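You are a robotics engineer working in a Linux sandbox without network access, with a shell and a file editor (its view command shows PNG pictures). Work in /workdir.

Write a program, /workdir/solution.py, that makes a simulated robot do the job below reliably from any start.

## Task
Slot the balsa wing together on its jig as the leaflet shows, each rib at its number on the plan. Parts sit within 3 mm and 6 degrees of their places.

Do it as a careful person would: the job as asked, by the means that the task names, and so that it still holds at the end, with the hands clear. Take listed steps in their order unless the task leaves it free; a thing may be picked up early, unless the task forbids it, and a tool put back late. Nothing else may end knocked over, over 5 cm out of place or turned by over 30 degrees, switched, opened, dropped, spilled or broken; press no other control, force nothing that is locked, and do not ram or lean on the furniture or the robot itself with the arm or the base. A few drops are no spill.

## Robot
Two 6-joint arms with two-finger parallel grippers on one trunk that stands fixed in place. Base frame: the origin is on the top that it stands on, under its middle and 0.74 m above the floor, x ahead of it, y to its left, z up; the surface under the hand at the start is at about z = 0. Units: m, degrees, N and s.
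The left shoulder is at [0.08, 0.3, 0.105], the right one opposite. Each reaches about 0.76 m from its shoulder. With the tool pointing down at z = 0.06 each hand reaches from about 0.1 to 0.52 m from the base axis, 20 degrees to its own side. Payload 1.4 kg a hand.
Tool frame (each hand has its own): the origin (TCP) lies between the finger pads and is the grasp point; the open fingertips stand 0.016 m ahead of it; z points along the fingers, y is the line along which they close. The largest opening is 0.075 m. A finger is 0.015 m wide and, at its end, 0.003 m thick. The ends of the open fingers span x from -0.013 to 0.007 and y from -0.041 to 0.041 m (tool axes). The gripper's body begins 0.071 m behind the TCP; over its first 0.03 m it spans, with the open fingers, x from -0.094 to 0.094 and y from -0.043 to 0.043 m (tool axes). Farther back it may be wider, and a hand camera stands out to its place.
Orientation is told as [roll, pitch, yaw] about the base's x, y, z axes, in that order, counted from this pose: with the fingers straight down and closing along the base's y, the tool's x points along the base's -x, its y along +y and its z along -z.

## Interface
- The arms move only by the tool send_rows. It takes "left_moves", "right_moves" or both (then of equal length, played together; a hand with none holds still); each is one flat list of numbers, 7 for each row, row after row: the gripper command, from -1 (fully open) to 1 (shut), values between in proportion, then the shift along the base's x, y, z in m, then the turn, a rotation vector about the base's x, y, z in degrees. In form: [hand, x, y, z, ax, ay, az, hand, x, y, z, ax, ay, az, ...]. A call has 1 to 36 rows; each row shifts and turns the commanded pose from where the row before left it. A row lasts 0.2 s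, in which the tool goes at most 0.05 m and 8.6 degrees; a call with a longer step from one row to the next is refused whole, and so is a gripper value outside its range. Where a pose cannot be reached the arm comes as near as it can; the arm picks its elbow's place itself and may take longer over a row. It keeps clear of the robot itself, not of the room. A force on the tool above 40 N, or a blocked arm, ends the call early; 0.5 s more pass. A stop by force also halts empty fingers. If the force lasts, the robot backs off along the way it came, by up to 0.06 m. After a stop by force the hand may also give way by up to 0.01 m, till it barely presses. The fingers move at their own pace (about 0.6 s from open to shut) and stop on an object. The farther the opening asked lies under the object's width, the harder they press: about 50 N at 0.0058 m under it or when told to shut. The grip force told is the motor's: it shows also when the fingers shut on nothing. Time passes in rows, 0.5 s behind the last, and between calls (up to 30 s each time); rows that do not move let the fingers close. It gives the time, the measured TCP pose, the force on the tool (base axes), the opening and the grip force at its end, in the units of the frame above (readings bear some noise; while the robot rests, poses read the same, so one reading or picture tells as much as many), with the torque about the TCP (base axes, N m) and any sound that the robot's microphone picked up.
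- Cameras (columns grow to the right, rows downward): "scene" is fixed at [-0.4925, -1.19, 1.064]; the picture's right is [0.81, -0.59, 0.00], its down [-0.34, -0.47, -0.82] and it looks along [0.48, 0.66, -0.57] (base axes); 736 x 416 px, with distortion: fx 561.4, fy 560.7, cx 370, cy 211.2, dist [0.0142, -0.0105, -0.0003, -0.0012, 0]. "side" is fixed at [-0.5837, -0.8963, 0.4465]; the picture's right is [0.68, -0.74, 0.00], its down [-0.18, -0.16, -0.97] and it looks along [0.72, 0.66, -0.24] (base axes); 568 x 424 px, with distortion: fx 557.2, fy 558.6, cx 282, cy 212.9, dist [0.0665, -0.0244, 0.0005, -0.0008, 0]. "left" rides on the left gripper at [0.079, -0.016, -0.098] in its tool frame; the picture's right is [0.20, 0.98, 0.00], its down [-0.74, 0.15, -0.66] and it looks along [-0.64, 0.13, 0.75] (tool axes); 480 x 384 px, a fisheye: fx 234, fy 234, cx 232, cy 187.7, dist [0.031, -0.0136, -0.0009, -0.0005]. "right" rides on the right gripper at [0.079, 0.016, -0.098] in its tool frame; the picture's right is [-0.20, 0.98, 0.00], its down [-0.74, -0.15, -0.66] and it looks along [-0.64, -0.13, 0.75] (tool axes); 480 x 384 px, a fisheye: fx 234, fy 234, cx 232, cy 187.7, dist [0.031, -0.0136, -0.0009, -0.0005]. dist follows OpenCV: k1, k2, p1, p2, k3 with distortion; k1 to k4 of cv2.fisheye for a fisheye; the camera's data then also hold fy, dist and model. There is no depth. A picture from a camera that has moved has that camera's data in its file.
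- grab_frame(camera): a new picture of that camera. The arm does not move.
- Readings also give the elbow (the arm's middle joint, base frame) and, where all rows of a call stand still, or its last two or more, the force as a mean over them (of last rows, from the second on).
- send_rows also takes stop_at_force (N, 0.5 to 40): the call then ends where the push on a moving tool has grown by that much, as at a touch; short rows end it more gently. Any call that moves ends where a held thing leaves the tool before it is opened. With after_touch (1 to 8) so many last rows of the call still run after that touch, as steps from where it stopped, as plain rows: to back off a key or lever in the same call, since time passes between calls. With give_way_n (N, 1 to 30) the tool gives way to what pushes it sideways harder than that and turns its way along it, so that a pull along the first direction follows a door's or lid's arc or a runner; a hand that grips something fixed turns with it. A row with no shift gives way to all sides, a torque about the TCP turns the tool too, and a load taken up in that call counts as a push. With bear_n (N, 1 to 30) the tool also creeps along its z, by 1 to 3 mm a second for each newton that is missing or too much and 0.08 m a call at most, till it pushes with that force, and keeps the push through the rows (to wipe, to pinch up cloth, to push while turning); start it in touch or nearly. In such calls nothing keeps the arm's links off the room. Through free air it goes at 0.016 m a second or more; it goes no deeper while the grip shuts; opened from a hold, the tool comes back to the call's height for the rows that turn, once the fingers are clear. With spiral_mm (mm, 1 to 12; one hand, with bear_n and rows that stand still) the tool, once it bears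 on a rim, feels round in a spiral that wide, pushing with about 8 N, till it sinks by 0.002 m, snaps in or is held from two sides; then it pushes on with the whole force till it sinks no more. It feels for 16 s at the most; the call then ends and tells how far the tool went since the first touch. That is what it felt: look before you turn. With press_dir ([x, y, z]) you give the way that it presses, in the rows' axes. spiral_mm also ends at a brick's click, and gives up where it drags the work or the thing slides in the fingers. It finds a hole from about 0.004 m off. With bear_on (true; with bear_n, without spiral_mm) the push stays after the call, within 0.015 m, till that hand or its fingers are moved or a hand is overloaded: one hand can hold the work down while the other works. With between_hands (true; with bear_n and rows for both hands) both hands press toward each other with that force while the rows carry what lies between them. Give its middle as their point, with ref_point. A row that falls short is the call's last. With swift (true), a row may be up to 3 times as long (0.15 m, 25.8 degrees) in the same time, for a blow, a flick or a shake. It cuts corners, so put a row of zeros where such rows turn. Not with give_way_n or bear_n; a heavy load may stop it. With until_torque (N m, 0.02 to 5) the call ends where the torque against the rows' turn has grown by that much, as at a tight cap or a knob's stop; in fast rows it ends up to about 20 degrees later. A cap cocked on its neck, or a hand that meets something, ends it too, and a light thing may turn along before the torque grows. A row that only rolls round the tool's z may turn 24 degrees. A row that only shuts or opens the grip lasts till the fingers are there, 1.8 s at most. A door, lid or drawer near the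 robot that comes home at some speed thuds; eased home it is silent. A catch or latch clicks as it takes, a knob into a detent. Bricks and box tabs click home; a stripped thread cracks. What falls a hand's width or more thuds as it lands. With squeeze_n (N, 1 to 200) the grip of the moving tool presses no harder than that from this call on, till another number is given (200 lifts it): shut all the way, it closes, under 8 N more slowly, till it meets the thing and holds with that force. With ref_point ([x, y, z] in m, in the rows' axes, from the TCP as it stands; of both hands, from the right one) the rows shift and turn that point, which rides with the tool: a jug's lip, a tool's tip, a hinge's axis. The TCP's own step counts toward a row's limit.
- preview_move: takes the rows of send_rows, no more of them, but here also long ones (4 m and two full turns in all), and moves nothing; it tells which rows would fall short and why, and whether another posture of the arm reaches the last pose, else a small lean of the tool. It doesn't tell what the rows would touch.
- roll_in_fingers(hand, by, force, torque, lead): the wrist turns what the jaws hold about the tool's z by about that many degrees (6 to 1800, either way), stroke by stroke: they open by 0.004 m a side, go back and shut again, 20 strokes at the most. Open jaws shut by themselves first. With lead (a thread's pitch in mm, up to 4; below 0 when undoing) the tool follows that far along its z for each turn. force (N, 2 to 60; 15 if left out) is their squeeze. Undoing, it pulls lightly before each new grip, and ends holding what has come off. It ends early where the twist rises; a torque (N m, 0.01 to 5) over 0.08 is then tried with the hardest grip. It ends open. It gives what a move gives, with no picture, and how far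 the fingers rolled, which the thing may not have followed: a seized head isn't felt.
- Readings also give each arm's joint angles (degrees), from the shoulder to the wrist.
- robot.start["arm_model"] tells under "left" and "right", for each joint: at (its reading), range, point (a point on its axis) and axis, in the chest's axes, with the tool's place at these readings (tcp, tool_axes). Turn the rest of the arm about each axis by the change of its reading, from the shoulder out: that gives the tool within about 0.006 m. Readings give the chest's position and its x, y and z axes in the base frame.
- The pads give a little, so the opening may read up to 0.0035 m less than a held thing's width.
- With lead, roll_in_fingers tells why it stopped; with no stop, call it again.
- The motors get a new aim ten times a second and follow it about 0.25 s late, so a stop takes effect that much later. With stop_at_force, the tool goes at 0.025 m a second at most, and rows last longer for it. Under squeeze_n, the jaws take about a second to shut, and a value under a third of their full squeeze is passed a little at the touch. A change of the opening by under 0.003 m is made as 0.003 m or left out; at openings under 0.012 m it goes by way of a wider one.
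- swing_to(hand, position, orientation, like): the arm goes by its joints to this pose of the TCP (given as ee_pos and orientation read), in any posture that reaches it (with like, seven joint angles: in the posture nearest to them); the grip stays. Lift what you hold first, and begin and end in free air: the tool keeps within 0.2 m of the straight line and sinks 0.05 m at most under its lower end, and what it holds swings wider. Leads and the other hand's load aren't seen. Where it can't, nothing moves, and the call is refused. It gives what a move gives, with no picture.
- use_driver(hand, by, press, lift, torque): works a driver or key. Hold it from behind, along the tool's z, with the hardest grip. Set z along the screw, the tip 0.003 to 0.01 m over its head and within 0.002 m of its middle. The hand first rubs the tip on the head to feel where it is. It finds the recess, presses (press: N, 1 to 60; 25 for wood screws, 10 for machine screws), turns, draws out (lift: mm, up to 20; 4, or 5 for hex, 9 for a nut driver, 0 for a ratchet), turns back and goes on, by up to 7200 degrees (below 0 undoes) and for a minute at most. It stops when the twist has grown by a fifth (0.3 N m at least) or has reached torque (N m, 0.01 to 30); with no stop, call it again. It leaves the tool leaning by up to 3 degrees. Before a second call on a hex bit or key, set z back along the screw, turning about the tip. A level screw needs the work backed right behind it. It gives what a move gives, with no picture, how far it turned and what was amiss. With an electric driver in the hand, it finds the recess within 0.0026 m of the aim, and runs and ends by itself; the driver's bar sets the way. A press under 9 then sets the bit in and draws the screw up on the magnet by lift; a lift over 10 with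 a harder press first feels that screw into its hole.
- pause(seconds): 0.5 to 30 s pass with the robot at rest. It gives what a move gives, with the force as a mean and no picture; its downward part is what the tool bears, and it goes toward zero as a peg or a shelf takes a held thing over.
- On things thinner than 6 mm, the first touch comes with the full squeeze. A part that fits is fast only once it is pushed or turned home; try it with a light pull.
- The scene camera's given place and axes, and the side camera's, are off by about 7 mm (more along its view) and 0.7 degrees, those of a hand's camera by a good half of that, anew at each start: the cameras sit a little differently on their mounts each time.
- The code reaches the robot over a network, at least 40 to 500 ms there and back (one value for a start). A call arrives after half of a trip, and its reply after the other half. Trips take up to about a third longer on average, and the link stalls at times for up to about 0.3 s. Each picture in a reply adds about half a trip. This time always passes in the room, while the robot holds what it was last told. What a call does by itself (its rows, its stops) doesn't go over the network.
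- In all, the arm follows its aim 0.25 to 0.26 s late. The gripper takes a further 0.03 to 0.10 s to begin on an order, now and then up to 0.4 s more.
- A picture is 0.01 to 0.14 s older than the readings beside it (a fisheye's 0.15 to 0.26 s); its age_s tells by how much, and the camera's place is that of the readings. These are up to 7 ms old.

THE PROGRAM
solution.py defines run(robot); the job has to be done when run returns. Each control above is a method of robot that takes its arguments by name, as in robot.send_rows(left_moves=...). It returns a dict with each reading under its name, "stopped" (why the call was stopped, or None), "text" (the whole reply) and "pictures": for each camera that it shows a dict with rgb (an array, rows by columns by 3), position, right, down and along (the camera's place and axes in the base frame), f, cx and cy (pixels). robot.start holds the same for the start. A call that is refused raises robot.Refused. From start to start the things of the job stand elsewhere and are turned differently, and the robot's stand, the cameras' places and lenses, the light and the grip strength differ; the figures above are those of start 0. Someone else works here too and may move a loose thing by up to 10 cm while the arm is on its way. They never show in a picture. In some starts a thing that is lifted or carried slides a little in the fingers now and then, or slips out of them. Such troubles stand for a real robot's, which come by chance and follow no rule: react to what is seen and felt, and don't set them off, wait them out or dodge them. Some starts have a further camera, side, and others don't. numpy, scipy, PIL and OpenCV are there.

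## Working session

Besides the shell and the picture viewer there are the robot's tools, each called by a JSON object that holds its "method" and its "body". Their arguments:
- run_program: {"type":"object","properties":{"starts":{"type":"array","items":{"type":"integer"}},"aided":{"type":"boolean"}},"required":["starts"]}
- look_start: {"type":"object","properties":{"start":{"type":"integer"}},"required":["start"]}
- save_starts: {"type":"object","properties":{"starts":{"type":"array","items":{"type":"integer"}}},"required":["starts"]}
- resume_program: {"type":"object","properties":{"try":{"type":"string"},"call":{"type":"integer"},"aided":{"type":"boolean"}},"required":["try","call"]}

Start 0 reads:
time_s: 0.0
left_ee_pos: [0.3991, 0.297, 0.1211]
left_orientation: [-0.5, -0.5, 0.6]
left_contact_force: [-0.6, 0.4, -0.1]
left_ft_torque: [0.0, 0.0, -0.02]
left_finger_gap: 0.0751
left_finger_force: 0.1
left_joint angles: [0.2, 24.5, 0.0, 75.6, 79.5, 89.6, 0.8]
left_elbow: [0.1889, 0.2997, 0.3451]
right_ee_pos: [0.3995, -0.2968, 0.1307]
right_orientation: [0.5, -0.4, -0.4]
right_contact_force: [-0.3, -0.2, -1.0]
right_ft_torque: [0.0, -0.02, -0.02]
right_finger_gap: 0.0751
right_finger_force: 0.1
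right_joint angles: [0.2, 24.8, 0.0, 72.8, 81.9, 89.5, 0.7]
right_elbow: [0.1909, -0.2989, 0.345]
chest position: [0.0001, 0.0, 0.105]
chest axes: [[1.0, 0.0, 0.0], [0.0, 1.0, 0.0], [0.0, 0.0, 1.0]]
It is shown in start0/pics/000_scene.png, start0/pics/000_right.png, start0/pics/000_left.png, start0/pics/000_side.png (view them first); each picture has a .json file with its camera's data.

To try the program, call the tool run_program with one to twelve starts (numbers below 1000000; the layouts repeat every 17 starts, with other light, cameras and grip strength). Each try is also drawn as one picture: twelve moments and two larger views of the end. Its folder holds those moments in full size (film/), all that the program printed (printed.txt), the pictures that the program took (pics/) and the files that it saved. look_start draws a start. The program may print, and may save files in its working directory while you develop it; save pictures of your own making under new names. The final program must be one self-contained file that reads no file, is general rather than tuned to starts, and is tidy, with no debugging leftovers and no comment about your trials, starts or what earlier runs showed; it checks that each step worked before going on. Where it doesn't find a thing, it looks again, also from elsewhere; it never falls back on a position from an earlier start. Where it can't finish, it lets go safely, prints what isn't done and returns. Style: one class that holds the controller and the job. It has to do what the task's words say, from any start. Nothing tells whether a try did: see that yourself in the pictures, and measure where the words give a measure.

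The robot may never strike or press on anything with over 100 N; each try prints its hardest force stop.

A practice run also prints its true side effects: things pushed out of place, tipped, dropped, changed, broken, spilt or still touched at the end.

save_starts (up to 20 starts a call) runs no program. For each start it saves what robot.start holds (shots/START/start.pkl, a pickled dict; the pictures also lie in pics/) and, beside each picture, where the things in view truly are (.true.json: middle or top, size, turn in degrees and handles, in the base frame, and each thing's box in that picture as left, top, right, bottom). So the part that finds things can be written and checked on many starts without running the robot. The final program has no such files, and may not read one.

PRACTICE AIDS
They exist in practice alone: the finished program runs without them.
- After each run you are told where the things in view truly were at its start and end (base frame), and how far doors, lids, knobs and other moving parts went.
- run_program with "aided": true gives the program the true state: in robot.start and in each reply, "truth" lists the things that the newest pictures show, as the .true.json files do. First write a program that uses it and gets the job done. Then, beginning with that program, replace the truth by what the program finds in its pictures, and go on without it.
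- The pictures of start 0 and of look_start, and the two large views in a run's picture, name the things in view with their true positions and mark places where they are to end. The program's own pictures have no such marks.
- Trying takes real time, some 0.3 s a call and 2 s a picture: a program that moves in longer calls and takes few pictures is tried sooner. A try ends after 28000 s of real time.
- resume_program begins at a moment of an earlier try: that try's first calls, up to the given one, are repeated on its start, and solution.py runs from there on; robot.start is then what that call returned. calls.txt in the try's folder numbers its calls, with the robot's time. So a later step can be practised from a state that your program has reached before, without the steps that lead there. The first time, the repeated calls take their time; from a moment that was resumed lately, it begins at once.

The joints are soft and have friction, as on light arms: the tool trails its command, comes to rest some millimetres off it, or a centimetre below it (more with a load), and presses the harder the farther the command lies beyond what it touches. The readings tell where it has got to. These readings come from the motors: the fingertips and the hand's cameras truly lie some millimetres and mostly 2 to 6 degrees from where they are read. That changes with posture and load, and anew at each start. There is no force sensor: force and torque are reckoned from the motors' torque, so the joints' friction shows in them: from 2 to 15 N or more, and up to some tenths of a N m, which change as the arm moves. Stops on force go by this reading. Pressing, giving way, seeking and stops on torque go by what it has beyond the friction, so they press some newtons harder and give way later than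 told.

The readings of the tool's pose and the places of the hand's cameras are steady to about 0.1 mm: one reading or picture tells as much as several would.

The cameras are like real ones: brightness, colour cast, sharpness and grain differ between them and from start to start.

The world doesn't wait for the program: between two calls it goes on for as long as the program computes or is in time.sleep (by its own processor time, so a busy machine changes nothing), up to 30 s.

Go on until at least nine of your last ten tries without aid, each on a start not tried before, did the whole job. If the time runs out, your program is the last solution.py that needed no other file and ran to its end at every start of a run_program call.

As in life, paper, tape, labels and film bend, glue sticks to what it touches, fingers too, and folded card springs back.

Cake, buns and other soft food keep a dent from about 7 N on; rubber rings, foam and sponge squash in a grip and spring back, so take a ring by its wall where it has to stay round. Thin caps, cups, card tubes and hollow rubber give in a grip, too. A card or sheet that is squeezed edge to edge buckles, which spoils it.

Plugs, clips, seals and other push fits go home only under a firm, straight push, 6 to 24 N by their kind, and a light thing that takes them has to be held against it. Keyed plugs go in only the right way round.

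```bash
cd /workdir; ls -laR . | head -50; cat start0/pics/*.json; nproc; free -g; python3 -c "import cv2, scipy, numpy; print(cv2.__version__, scipy.__version__, numpy.__version__)"
```

```text
.:
total 16
drwxr-xr-x  4 agent agent 4096 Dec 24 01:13 .
drwxr-xr-x 22 root  root  4096 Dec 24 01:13 ..
drwxr-xr-x  2 agent agent 4096 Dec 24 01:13 pics
drwxr-xr-x  3 agent agent 4096 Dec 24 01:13 start0

./pics:
total 8
drwxr-xr-x 2 agent agent 4096 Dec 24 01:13 .
drwxr-xr-x 4 agent agent 4096 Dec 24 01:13 ..

./start0:
total 12
drwxr-xr-x 3 agent agent 4096 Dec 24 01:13 .
drwxr-xr-x 4 agent agent 4096 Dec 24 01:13 ..
drwxr-xr-x 2 agent agent 4096 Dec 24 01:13 pics

./start0/pics:
total 1344
drwxr-xr-x 2 agent agent   4096 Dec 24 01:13 .
drwxr-xr-x 3 agent agent   4096 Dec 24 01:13 ..
-rw-r--r-- 1 agent agent    276 Jan  1  1970 000_left.json
-rw-r--r-- 1 agent agent 227201 Jan  1  1970 000_left.png
-rw-r--r-- 1 agent agent    276 Jan  1  1970 000_right.json
-rw-r--r-- 1 agent agent 288562 Jan  1  1970 000_right.png
-rw-r--r-- 1 agent agent    275 Jan  1  1970 000_scene.json
-rw-r--r-- 1 agent agent 473626 Jan  1  1970 000_scene.png
-rw-r--r-- 1 agent agent    279 Jan  1  1970 000_side.json
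-rw-r--r-- 1 agent agent 352304 Jan  1  1970 000_side.png
{"position": [0.3204, 0.2809, 0.2189], "right": [-0.2114, 0.9773, -0.0101], "down": [0.7322, 0.1652, 0.6608], "along": [0.6475, 0.1323, -0.7505], "f": 234.0, "cx": 232.0, "cy": 187.7, "fy": 234.0, "dist": [0.031, -0.0136, -0.0009, -0.0005], "model": "fisheye", "age_s": 0.167}{"position": [0.3199, -0.2814, 0.2283], "right": [0.2118, 0.9773, 0.0084], "down": [0.7328, -0.1645, 0.6602], "along": [0.6466, -0.1336, -0.751], "f": 234.0, "cx": 232.0, "cy": 187.7, "fy": 234.0, "dist": [0.031, -0.0136, -0.0009, -0.0005], "model": "fisheye", "age_s": 0.182}{"position": [-0.4925, -1.19, 1.064], "right": [0.8108, -0.5853, 0.0], "down": [-0.3364, -0.466, -0.8183], "along": [0.479, 0.6635, -0.5748], "f": 561.4, "cx": 370.0, "cy": 211.2, "fy": 560.7, "dist": [0.0142, -0.0105, -0.0003, -0.0012, 0], "model": "radial", "age_s": 0.029}{"position": [-0.5837, -0.8963, 0.4465], "right": [0.6751, -0.7377, 0.0], "down": [-0.1754, -0.1606, -0.9713], "along": [0.7166, 0.6557, -0.2378], "f": 557.2, "cx": 282.0, "cy": 212.9, "fy": 558.6, "dist": [0.0665, -0.0244, 0.0005, -0.0008, 0], "model": "radial", "age_s": 0.033}2
               total        used        free      shared  buff/cache   available
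Mem:               3           0           3           0           0           3
Swap:              0           0           0
4.12.0 1.16.1 2.3.5
```

View /workdir/start0/pics/000_scene.png

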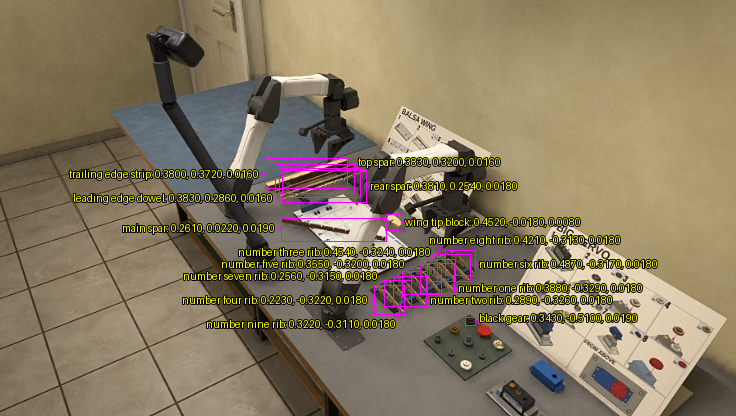

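View /workdir/start0/pics/000_right.png

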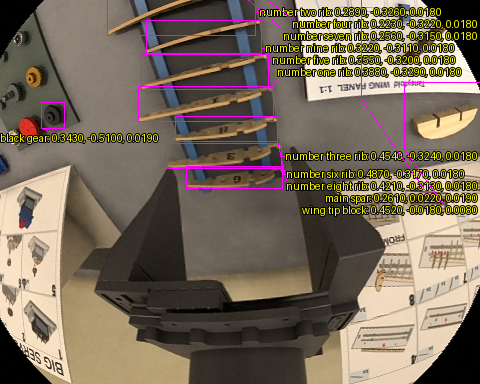

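View /workdir/start0/pics/000_left.png

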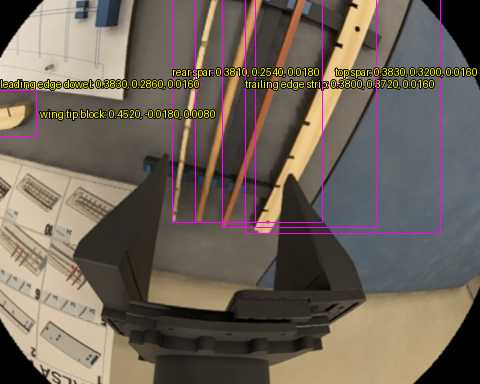

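View /workdir/start0/pics/000_side.png

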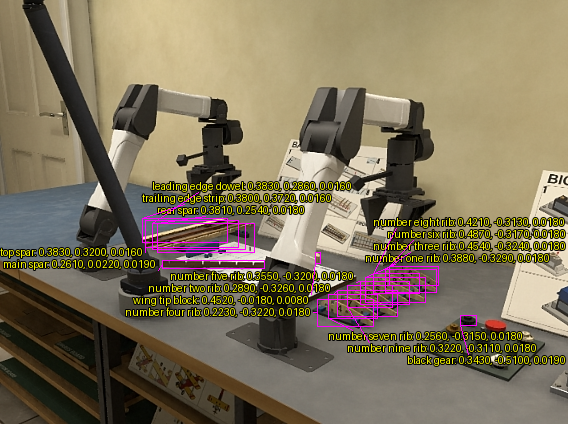

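{"method": "save_starts", "body": {"starts": [0,1,2,3,4,5,6,7,8,9,10,11,12,13,14,15,16]}}

```text
shots/0: start.pkl, pics/000_scene.true.json, pics/000_right.true.json, pics/000_left.true.json, pics/000_side.true.json
shots/1: start.pkl, pics/000_scene.true.json, pics/000_right.true.json, pics/000_left.true.json, pics/000_side.true.json
shots/2: start.pkl, pics/000_scene.true.json, pics/000_right.true.json, pics/000_left.true.json, pics/000_side.true.json
shots/3: start.pkl, pics/000_scene.true.json, pics/000_right.true.json, pics/000_left.true.json, pics/000_side.true.json
shots/4: start.pkl, pics/000_scene.true.json, pics/000_right.true.json, pics/000_left.true.json, pics/000_side.true.json
shots/5: start.pkl, pics/000_scene.true.json, pics/000_right.true.json, pics/000_left.true.json, pics/000_side.true.json
shots/6: start.pkl, pics/000_scene.true.json, pics/000_right.true.json, pics/000_left.true.json, pics/000_side.true.json
shots/7: start.pkl, pics/000_scene.true.json, pics/000_right.true.json, pics/000_left.true.json, pics/000_side.true.json
shots/8: start.pkl, pics/000_scene.true.json, pics/000_right.true.json, pics/000_left.true.json, pics/000_side.true.json
shots/9: start.pkl, pics/000_scene.true.json, pics/000_right.true.json, pics/000_left.true.json, pics/000_side.true.json
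shots/10: start.pkl, pics/000_scene.true.json, pics/000_right.true.json, pics/000_left.true.json, pics/000_side.true.json
shots/11: start.pkl, pics/000_scene.true.json, pics/000_right.true.json, pics/000_left.true.json, pics/000_side.true.json
shots/12: start.pkl, pics/000_scene.true.json, pics/000_right.true.json, pics/000_left.true.json, pics/000_side.true.json
shots/13: start.pkl, pics/000_scene.true.json, pics/000_right.true.json, pics/000_left.true.json, pics/000_side.true.json
shots/14: start.pkl, pics/000_scene.true.json, pics/000_right.true.json, pics/000_left.true.json, pics/000_side.true.json
shots/15: start.pkl, pics/000_scene.true.json, pics/000_right.true.json, pics/000_left.true.json, pics/000_side.true.json
shots/16: start.pkl, pics/000_scene.true.json, pics/000_right.true.json, pics/000_left.true.json, pics/000_side.true.json
```

```bash
cd /workdir; ls shots/0 shots/0/pics; cat shots/0/pics/000_scene.true.json; python3 -c "
import pickle
d=pickle.load(open('shots/0/start.pkl','rb'))
for k,v in d.items():
    if k=='pictures':
        for c,p in v.items(): print(c,{a:(b if a!='rgb' else b.shape) for a,b in p.items()})
    else: print(k,':',v)
"
```

```text
shots/0:
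pics
start.pkl

shots/0/pics:
000_left.json
000_left.png
000_left.true.json
000_right.json
000_right.png
000_right.true.json
000_scene.json
000_scene.png
000_scene.true.json
000_side.json
000_side.png
000_side.true.json
{"time_s": 0.0, "things": [{"name": "number one rib", "centre": [0.388, -0.329, 0.018], "size": [0.003, 0.143, 0.024], "yaw": 180.0, "tilt": 0, "foot_top_z": [0.006, 0.03], "box": [420, 263, 454, 293]}, {"name": "number two rib", "centre": [0.289, -0.326, 0.018], "size": [0.003, 0.138, 0.024], "yaw": -180.0, "tilt": 0, "foot_top_z": [0.006, 0.03], "box": [393, 276, 426, 306]}, {"name": "number three rib", "centre": [0.454, -0.324, 0.018], "size": [0.003, 0.134, 0.024], "yaw": 180.0, "tilt": 0, "foot_top_z": [0.006, 0.03], "box": [437, 254, 470, 281]}, {"name": "number four rib", "centre": [0.223, -0.322, 0.018], "size": [0.003, 0.13, 0.024], "yaw": -180.0, "tilt": 0, "foot_top_z": [0.006, 0.03], "box": [374, 285, 404, 314]}, {"name": "number five rib", "centre": [0.355, -0.32, 0.018], "size": [0.003, 0.125, 0.024], "yaw": -180.0, "tilt": 0, "foot_top_z": [0.006, 0.03], "box": [411, 267, 441, 294]}, {"name": "number six rib", "centre": [0.487, -0.317, 0.018], "size": [0.003, 0.12, 0.024], "yaw": -180.0, "tilt": 0, "foot_top_z": [0.006, 0.03], "box": [445, 250, 475, 275]}, {"name": "number seven rib", "centre": [0.256, -0.315, 0.018], "size": [0.003, 0.116, 0.024], "yaw": -180.0, "tilt": 0, "foot_top_z": [0.006, 0.03], "box": [384, 280, 411, 306]}, {"name": "number eight rib", "centre": [0.421, -0.313, 0.018], "size": [0.003, 0.112, 0.024], "yaw": -180.0, "tilt": 0, "foot_top_z": [0.006, 0.03], "box": [429, 259, 455, 281]}, {"name": "number nine rib", "centre": [0.322, -0.311, 0.018], "size": [0.003, 0.107, 0.024], "yaw": -180.0, "tilt": 0, "foot_top_z": [0.006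, 0.03], "box": [402, 271, 427, 294]}, {"name": "main spar", "centre": [0.261, 0.022, 0.019], "size": [0.343, 0.005, 0.014], "yaw": 129.0, "tilt": 0, "foot_top_z": [0.012, 0.026], "box": [281, 218, 386, 241]}, {"name": "rear spar", "centre": [0.381, 0.254, 0.018], "size": [0.343, 0.004, 0.011], "yaw": 0.0, "tilt": 0, "foot_top_z": [0.012, 0.023], "box": [282, 170, 366, 202]}, {"name": "trailing edge strip", "centre": [0.38, 0.372, 0.016], "size": [0.33, 0.059, 0.007], "yaw": 6.0, "tilt": 0, "foot_top_z": [0.012, 0.019], "box": [265, 158, 347, 188]}, {"name": "leading edge dowel", "centre": [0.383, 0.286, 0.016], "size": [0.33, 0.008, 0.008], "yaw": 0.0, "tilt": 0, "foot_top_z": [0.012, 0.02], "box": [279, 168, 360, 197]}, {"name": "top spar", "centre": [0.383, 0.32, 0.016], "size": [0.33, 0.006, 0.008], "yaw": 0.0, "tilt": 0, "foot_top_z": [0.012, 0.02], "box": [275, 164, 354, 193]}, {"name": "wing tip block", "centre": [0.452, -0.018, 0.008], "size": [0.031, 0.123, 0.016], "yaw": 9.0, "tilt": 0, "foot_top_z": [0.0, 0.016], "box": [385, 214, 401, 230]}, {"name": "black gear", "centre": [0.343, -0.51, 0.019], "size": [0.026, 0.026, 0.009], "yaw": -90.0, "tilt": 0, "foot_top_z": [0.014, 0.023], "box": [465, 317, 475, 325]}]}stopped : None
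text : time_s: 0.0
left_ee_pos: [0.3991, 0.297, 0.1211]
left_orientation: [-0.5, -0.5, 0.6]
left_contact_force: [-0.6, 0.4, -0.1]
left_ft_torque: [0.0, 0.0, -0.02]
left_finger_gap: 0.0751
left_finger_force: 0.1
left_joint angles: [0.2, 24.5, 0.0, 75.6, 79.5, 89.6, 0.8]
left_elbow: [0.1889, 0.2997, 0.3451]
right_ee_pos: [0.3995, -0.2968, 0.1307]
right_orientation: [0.5, -0.4, -0.4]
right_contact_force: [-0.3, -0.2, -1.0]
right_ft_torque: [0.0, -0.02, -0.02]
right_finger_gap: 0.0751
right_finger_force: 0.1
right_joint angles: [0.2, 24.8, 0.0, 72.8, 81.9, 89.5, 0.7]
right_elbow: [0.1909, -0.2989, 0.345]
chest position: [0.0001, 0.0, 0.105]
chest axes: [[1.0, 0.0, 0.0], [0.0, 1.0, 0.0], [0.0, 0.0, 1.0]]
time_s : 0.0
left_ee_pos : [0.3991, 0.297, 0.1211]
left_orientation : [-0.5, -0.5, 0.6]
left_contact_force : [-0.6, 0.4, -0.1]
left_ft_torque : [0.0, 0.0, -0.02]
left_finger_gap : 0.0751
left_finger_force : 0.1
left_joint angles : [0.2, 24.5, 0.0, 75.6, 79.5, 89.6, 0.8]
left_elbow : [0.1889, 0.2997, 0.3451]
right_ee_pos : [0.3995, -0.2968, 0.1307]
right_orientation : [0.5, -0.4, -0.4]
right_contact_force : [-0.3, -0.2, -1.0]
right_ft_torque : [0.0, -0.02, -0.02]
right_finger_gap : 0.0751
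right_finger_force : 0.1
right_joint angles : [0.2, 24.8, 0.0, 72.8, 81.9, 89.5, 0.7]
right_elbow : [0.1909, -0.2989, 0.345]
chest position : [0.0001, 0.0, 0.105]
chest axes : [[1.0, 0.0, 0.0], [0.0, 1.0, 0.0], [0.0, 0.0, 1.0]]
scene {'position': array([-0.4925, -1.19  ,  1.064 ]), 'right': array([ 0.8108, -0.5853,  0.    ]), 'down': array([-0.3364, -0.466 , -0.8183]), 'along': array([ 0.479 ,  0.6635, -0.5748]), 'f': 561.4, 'cx': 370.0, 'cy': 211.2, 'fy': 560.7, 'dist': array([ 0.0142, -0.0105, -0.0003, -0.0012,  0.    ]), 'model': 'radial', 'age_s': 0.029, 'rgb': (416, 736, 3)}
right {'position': array([ 0.3199, -0.2814,  0.2283]), 'right': array([0.2118, 0.9773, 0.0084]), 'down': array([ 0.7328, -0.1645,  0.6602]), 'along': array([ 0.6466, -0.1336, -0.751 ]), 'f': 234.0, 'cx': 232.0, 'cy': 187.7, 'fy': 234.0, 'dist': array([ 0.031 , -0.0136, -0.0009, -0.0005]), 'model': 'fisheye', 'age_s': 0.182, 'rgb': (384, 480, 3)}
left {'position': array([0.3204, 0.2809, 0.2189]), 'right': array([-0.2114,  0.9773, -0.0101]), 'down': array([0.7322, 0.1652, 0.6608]), 'along': array([ 0.6475,  0.1323, -0.7505]), 'f': 234.0, 'cx': 232.0, 'cy': 187.7, 'fy': 234.0, 'dist': array([ 0.031 , -0.0136, -0.0009, -0.0005]), 'model': 'fisheye', 'age_s': 0.167, 'rgb': (384, 480, 3)}
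side {'position': array([-0.5837, -0.8963,  0.4465]), 'right': array([ 0.6751, -0.7377,  0.    ]), 'down': array([-0.1754, -0.1606, -0.9713]), 'along': array([ 0.7166,  0.6557, -0.2378]), 'f': 557.2, 'cx': 282.0, 'cy': 212.9, 'fy': 558.6, 'dist': array([ 0.0665, -0.0244,  0.0005, -0.0008,  0.    ]), 'model': 'radial', 'age_s': 0.033, 'rgb': (424, 568, 3)}
arm_model : {'left': {'at': [0.21, 24.46, 0.0, 75.58, 79.48, 89.56, 0.79], 'range': [[-148.0, 173.0], [-88.0, 118.0], [0.0, 0.0], [2.0, 175.0], [-88.0, 88.0], [2.0, 178.0], [-118.0, 118.0]], 'point': [[0.06, 0.3, -0.0409], [0.08, 0.2999, 0.0], [0.08, 0.2999, 0.0], [0.1893, 0.2995, 0.2403], [0.441, 0.2986, 0.2567], [0.4811, 0.2985, 0.183], [0.4419, 0.2983, 0.1474]], 'axis': [[0.0, 0.0, -1.0], [0.0036, 1.0, 0.0], [0.0, 0.0, 0.0], [0.0036, 1.0, 0.0], [0.0036, 1.0, 0.0], [1.0, -0.0036, 0.0083], [-0.0083, 0.0078, 0.9999]], 'slides': [False, False, False, False, False, False, False], 'tcp': [0.399, 0.2969, 0.016], 'tool_axes': [[-0.9999, -0.0102, -0.0082], [-0.0102, 0.9999, -0.0079], [0.0083, -0.0078, -0.9999]]}, 'right': {'at': [0.24, 24.85, 0.0, 72.84, 81.91, 89.55, 0.69], 'range': [[-148.0, 173.0], [-88.0, 118.0], [0.0, 0.0], [2.0, 175.0], [-88.0, 88.0], [2.0, 178.0], [-118.0, 118.0]], 'point': [[0.06, -0.3, -0.0409], [0.08, -0.2999, 0.0], [0.08, -0.2999, 0.0], [0.1909, -0.2994, 0.2396], [0.4417, -0.2984, 0.2663], [0.4818, -0.2982, 0.1926], [0.4425, -0.2981, 0.157]], 'axis': [[0.0, 0.0, 1.0], [-0.0042, 1.0, 0.0], [0.0, 0.0, 0.0], [-0.0042, 1.0, 0.0], [-0.0042, 1.0, 0.0], [-1.0, -0.0042, -0.007], [0.0069, 0.008, -0.9999]], 'slides': [False, False, False, False, False, False, False], 'tcp': [0.3994, -0.2967, 0.0257], 'tool_axes': [[-0.9999, 0.0078, -0.0069], [0.0077, 0.9999, 0.008], [0.0069, 0.008, -0.9999]]}}
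```

```bash
cd /workdir; mkdir -p tools v; cat > tools/mont.py <<'E'
import sys, numpy as np
from PIL import Image, ImageDraw
def mont(files, out, cols=2, scale=1.0, crop=None, label=True):
    ims=[]
    for f in files:
        im=Image.open(f).convert('RGB') if isinstance(f,str) else Image.fromarray(f)
        if crop: im=im.crop(crop)
        im=im.resize((int(im.width*scale),int(im.height*scale)),Image.LANCZOS)
        if label and isinstance(f,str): ImageDraw.Draw(im).text((2,2),f[-30:],fill=(255,255,0))
        ims.append(im)
    w=max(i.width for i in ims); h=max(i.height for i in ims)
    rows=(len(ims)+cols-1)//cols
    M=Image.new('RGB',(w*cols,h*rows))
    for k,i in enumerate(ims): M.paste(i,((k%cols)*w,(k//cols)*h))
    M.save(out)
if __name__=='__main__':
    mont(sys.argv[4:],sys.argv[1],int(sys.argv[2]),float(sys.argv[3]))
E
python3 - <<'E'
import json,pickle
for s in range(17):
    t=json.load(open(f'/workdir/shots/{s}/pics/000_scene.true.json'))['things']
    d=pickle.load(open(f'/workdir/shots/{s}/start.pkl','rb'))
    print('---',s,d['left_ee_pos'],d['right_ee_pos'],d['chest position'],{c:(p['position'].tolist(),p['f'],p['rgb'].shape) for c,p in d['pictures'].items()})
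    for x in t: print('  ',x['name'],x['centre'],x['size'],x['yaw'],x['tilt'],x['foot_top_z'], [k for k in x if k not in('name','centre','size','yaw','tilt','foot_top_z','box')])
    if s>2: break
E
python3 tools/mont.py v/a.png 2 1.3 shots/{0,1,2,3,4,5}/pics/000_scene.png
```

```text
--- 0 [0.3991, 0.297, 0.1211] [0.3995, -0.2968, 0.1307] [0.0001, 0.0, 0.105] {'scene': ([-0.4925, -1.19, 1.064], 561.4, (416, 736, 3)), 'right': ([0.3199, -0.2814, 0.2283], 234.0, (384, 480, 3)), 'left': ([0.3204, 0.2809, 0.2189], 234.0, (384, 480, 3)), 'side': ([-0.5837, -0.8963, 0.4465], 557.2, (424, 568, 3))}
   number one rib [0.388, -0.329, 0.018] [0.003, 0.143, 0.024] 180.0 0 [0.006, 0.03] []
   number two rib [0.289, -0.326, 0.018] [0.003, 0.138, 0.024] -180.0 0 [0.006, 0.03] []
   number three rib [0.454, -0.324, 0.018] [0.003, 0.134, 0.024] 180.0 0 [0.006, 0.03] []
   number four rib [0.223, -0.322, 0.018] [0.003, 0.13, 0.024] -180.0 0 [0.006, 0.03] []
   number five rib [0.355, -0.32, 0.018] [0.003, 0.125, 0.024] -180.0 0 [0.006, 0.03] []
   number six rib [0.487, -0.317, 0.018] [0.003, 0.12, 0.024] -180.0 0 [0.006, 0.03] []
   number seven rib [0.256, -0.315, 0.018] [0.003, 0.116, 0.024] -180.0 0 [0.006, 0.03] []
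   number eight rib [0.421, -0.313, 0.018] [0.003, 0.112, 0.024] -180.0 0 [0.006, 0.03] []
   number nine rib [0.322, -0.311, 0.018] [0.003, 0.107, 0.024] -180.0 0 [0.006, 0.03] []
   main spar [0.261, 0.022, 0.019] [0.343, 0.005, 0.014] 129.0 0 [0.012, 0.026] []
   rear spar [0.381, 0.254, 0.018] [0.343, 0.004, 0.011] 0.0 0 [0.012, 0.023] []
   trailing edge strip [0.38, 0.372, 0.016] [0.33, 0.059, 0.007] 6.0 0 [0.012, 0.019] []
   leading edge dowel [0.383, 0.286, 0.016] [0.33, 0.008, 0.008] 0.0 0 [0.012, 0.02] []
   top spar [0.383, 0.32, 0.016] [0.33, 0.006, 0.008] 0.0 0 [0.012, 0.02] []
   wing tip block [0.452, -0.018, 0.008] [0.031, 0.123, 0.016] 9.0 0 [0.0, 0.016] []
   black gear [0.343, -0.51, 0.019] [0.026, 0.026, 0.009] -90.0 0 [0.014, 0.023] []
--- 1 [0.3991, 0.2962, 0.1302] [0.3993, -0.2967, 0.1307] [-0.0001, -0.0, 0.1049] {'scene': ([-0.3922, 0.7183, 1.0085], 561.4, (416, 736, 3)), 'right': ([0.3193, -0.2801, 0.2285], 234.0, (384, 480, 3)), 'left': ([0.3202, 0.2797, 0.2282], 234.0, (384, 480, 3)), 'side': ([-0.6716, 1.359, 0.4792], 557.2, (424, 568, 3))}
   number one rib [0.388, -0.329, 0.018] [0.003, 0.143, 0.024] 180.0 0 [0.006, 0.03] []
   number two rib [0.289, -0.326, 0.018] [0.003, 0.138, 0.024] -180.0 0 [0.006, 0.03] []
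   number three rib [0.454, -0.324, 0.018] [0.003, 0.134, 0.024] 180.0 0 [0.006, 0.03] []
   number four rib [0.223, -0.322, 0.018] [0.003, 0.13, 0.024] -180.0 0 [0.006, 0.03] []
   number five rib [0.355, -0.32, 0.018] [0.003, 0.125, 0.024] -180.0 0 [0.006, 0.03] []
   number six rib [0.487, -0.317, 0.018] [0.003, 0.12, 0.024] -180.0 0 [0.006, 0.03] []
   number seven rib [0.256, -0.315, 0.018] [0.003, 0.116, 0.024] -180.0 0 [0.006, 0.03] []
   number eight rib [0.421, -0.313, 0.018] [0.003, 0.112, 0.024] -180.0 0 [0.006, 0.03] []
   number nine rib [0.322, -0.311, 0.018] [0.003, 0.107, 0.024] -180.0 0 [0.006, 0.03] []
   main spar [0.357, 0.058, 0.019] [0.343, 0.005, 0.014] -82.0 0 [0.012, 0.026] []
   rear spar [0.381, 0.254, 0.018] [0.343, 0.004, 0.011] 0.0 0 [0.012, 0.023] []
   trailing edge strip [0.38, 0.372, 0.016] [0.33, 0.059, 0.007] 6.0 0 [0.012, 0.019] []
   leading edge dowel [0.383, 0.286, 0.016] [0.33, 0.008, 0.008] 0.0 0 [0.012, 0.02] []
   top spar [0.383, 0.32, 0.016] [0.33, 0.006, 0.008] 0.0 0 [0.012, 0.02] []
   wing tip block [0.476, -0.012, 0.008] [0.031, 0.123, 0.016] -5.0 0 [0.0, 0.016] []
   black gear [0.343, -0.51, 0.019] [0.026, 0.026, 0.009] -90.0 0 [0.014, 0.023] []
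--- 2 [0.3972, 0.2967, 0.1319] [0.3996, -0.2966, 0.1305] [-0.0002, 0.0002, 0.105] {'scene': ([-0.0946, -1.1089, 1.3771], 561.4, (416, 736, 3)), 'right': ([0.3202, -0.2794, 0.2283], 234.0, (384, 480, 3)), 'left': ([0.3188, 0.2798, 0.2307], 234.0, (384, 480, 3)), 'side': ([-0.1652, -1.0693, 0.6487], 557.2, (424, 568, 3))}
   number one rib [0.388, -0.229, 0.018] [0.003, 0.143, 0.024] 180.0 0 [0.006, 0.03] []
   number two rib [0.289, -0.226, 0.018] [0.003, 0.138, 0.024] -180.0 0 [0.006, 0.03] []
   number three rib [0.454, -0.224, 0.018] [0.003, 0.134, 0.024] 180.0 0 [0.006, 0.03] []
   number four rib [0.223, -0.222, 0.018] [0.003, 0.13, 0.024] -180.0 0 [0.006, 0.03] []
   number five rib [0.355, -0.22, 0.018] [0.003, 0.125, 0.024] -180.0 0 [0.006, 0.03] []
   number six rib [0.487, -0.217, 0.018] [0.003, 0.12, 0.024] -180.0 0 [0.006, 0.03] []
   number seven rib [0.256, -0.215, 0.018] [0.003, 0.116, 0.024] -180.0 0 [0.006, 0.03] []
   number eight rib [0.421, -0.213, 0.018] [0.003, 0.112, 0.024] -180.0 0 [0.006, 0.03] []
   number nine rib [0.322, -0.211, 0.018] [0.003, 0.107, 0.024] -180.0 0 [0.006, 0.03] []
   main spar [0.24, 0.111, 0.019] [0.343, 0.005, 0.014] -156.0 0 [0.012, 0.026] []
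   rear spar [0.381, 0.354, 0.018] [0.343, 0.004, 0.011] 0.0 0 [0.012, 0.023] []
   trailing edge strip [0.38, 0.472, 0.016] [0.33, 0.059, 0.007] 6.0 0 [0.012, 0.019] []
   leading edge dowel [0.383, 0.386, 0.016] [0.33, 0.008, 0.008] 0.0 0 [0.012, 0.02] []
   top spar [0.383, 0.42, 0.016] [0.33, 0.006, 0.008] 0.0 0 [0.012, 0.02] []
   wing tip block [0.6, -0.244, 0.008] [0.031, 0.123, 0.016] 171.0 0 [0.0, 0.016] []
   black gear [0.343, -0.41, 0.019] [0.026, 0.026, 0.009] -90.0 0 [0.014, 0.023] []
--- 3 [0.3998, 0.297, 0.1176] [0.3994, -0.2967, 0.1306] [0.0001, 0.0, 0.105] {'scene': ([-0.2291, -0.5939, 0.6715], 548.3, (416, 736, 3)), 'right': ([0.3214, -0.2817, 0.2286], 234.0, (384, 480, 3)), 'left': ([0.3203, 0.2816, 0.2155], 234.0, (384, 480, 3)), 'side': ([-1.2955, 2.2405, 0.6886], 557.2, (424, 568, 3))}
   number one rib [0.388, -0.329, 0.018] [0.003, 0.143, 0.024] 180.0 0 [0.006, 0.03] []
   number two rib [0.289, -0.326, 0.018] [0.003, 0.138, 0.024] -180.0 0 [0.006, 0.03] []
   number three rib [0.454, -0.324, 0.018] [0.003, 0.134, 0.024] 180.0 0 [0.006, 0.03] []
   number four rib [0.223, -0.322, 0.018] [0.003, 0.13, 0.024] -180.0 0 [0.006, 0.03] []
   number five rib [0.355, -0.32, 0.018] [0.003, 0.125, 0.024] -180.0 0 [0.006, 0.03] []
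   number six rib [0.487, -0.317, 0.018] [0.003, 0.12, 0.024] -180.0 0 [0.006, 0.03] []
   number seven rib [0.256, -0.315, 0.018] [0.003, 0.116, 0.024] -180.0 0 [0.006, 0.03] []
   number eight rib [0.421, -0.313, 0.018] [0.003, 0.112, 0.024] -180.0 0 [0.006, 0.03] []
   number nine rib [0.322, -0.311, 0.018] [0.003, 0.107, 0.024] -180.0 0 [0.006, 0.03] []
   main spar [0.381, 0.222, 0.019] [0.343, 0.005, 0.014] 0.0 0 [0.012, 0.026] []
   rear spar [0.381, 0.254, 0.018] [0.343, 0.004, 0.011] 0.0 0 [0.012, 0.023] []
   trailing edge strip [0.38, 0.372, 0.016] [0.33, 0.059, 0.007] 6.0 0 [0.012, 0.019] []
   leading edge dowel [0.383, 0.286, 0.016] [0.33, 0.008, 0.008] 0.0 0 [0.012, 0.02] []
   top spar [0.383, 0.32, 0.016] [0.33, 0.006, 0.008] 0.0 0 [0.012, 0.02] []
   wing tip block [0.452, -0.12, 0.008] [0.031, 0.123, 0.016] 4.0 0 [0.0, 0.016] []
   black gear [0.343, -0.51, 0.019] [0.026, 0.026, 0.009] -90.0 0 [0.014, 0.023] []
```

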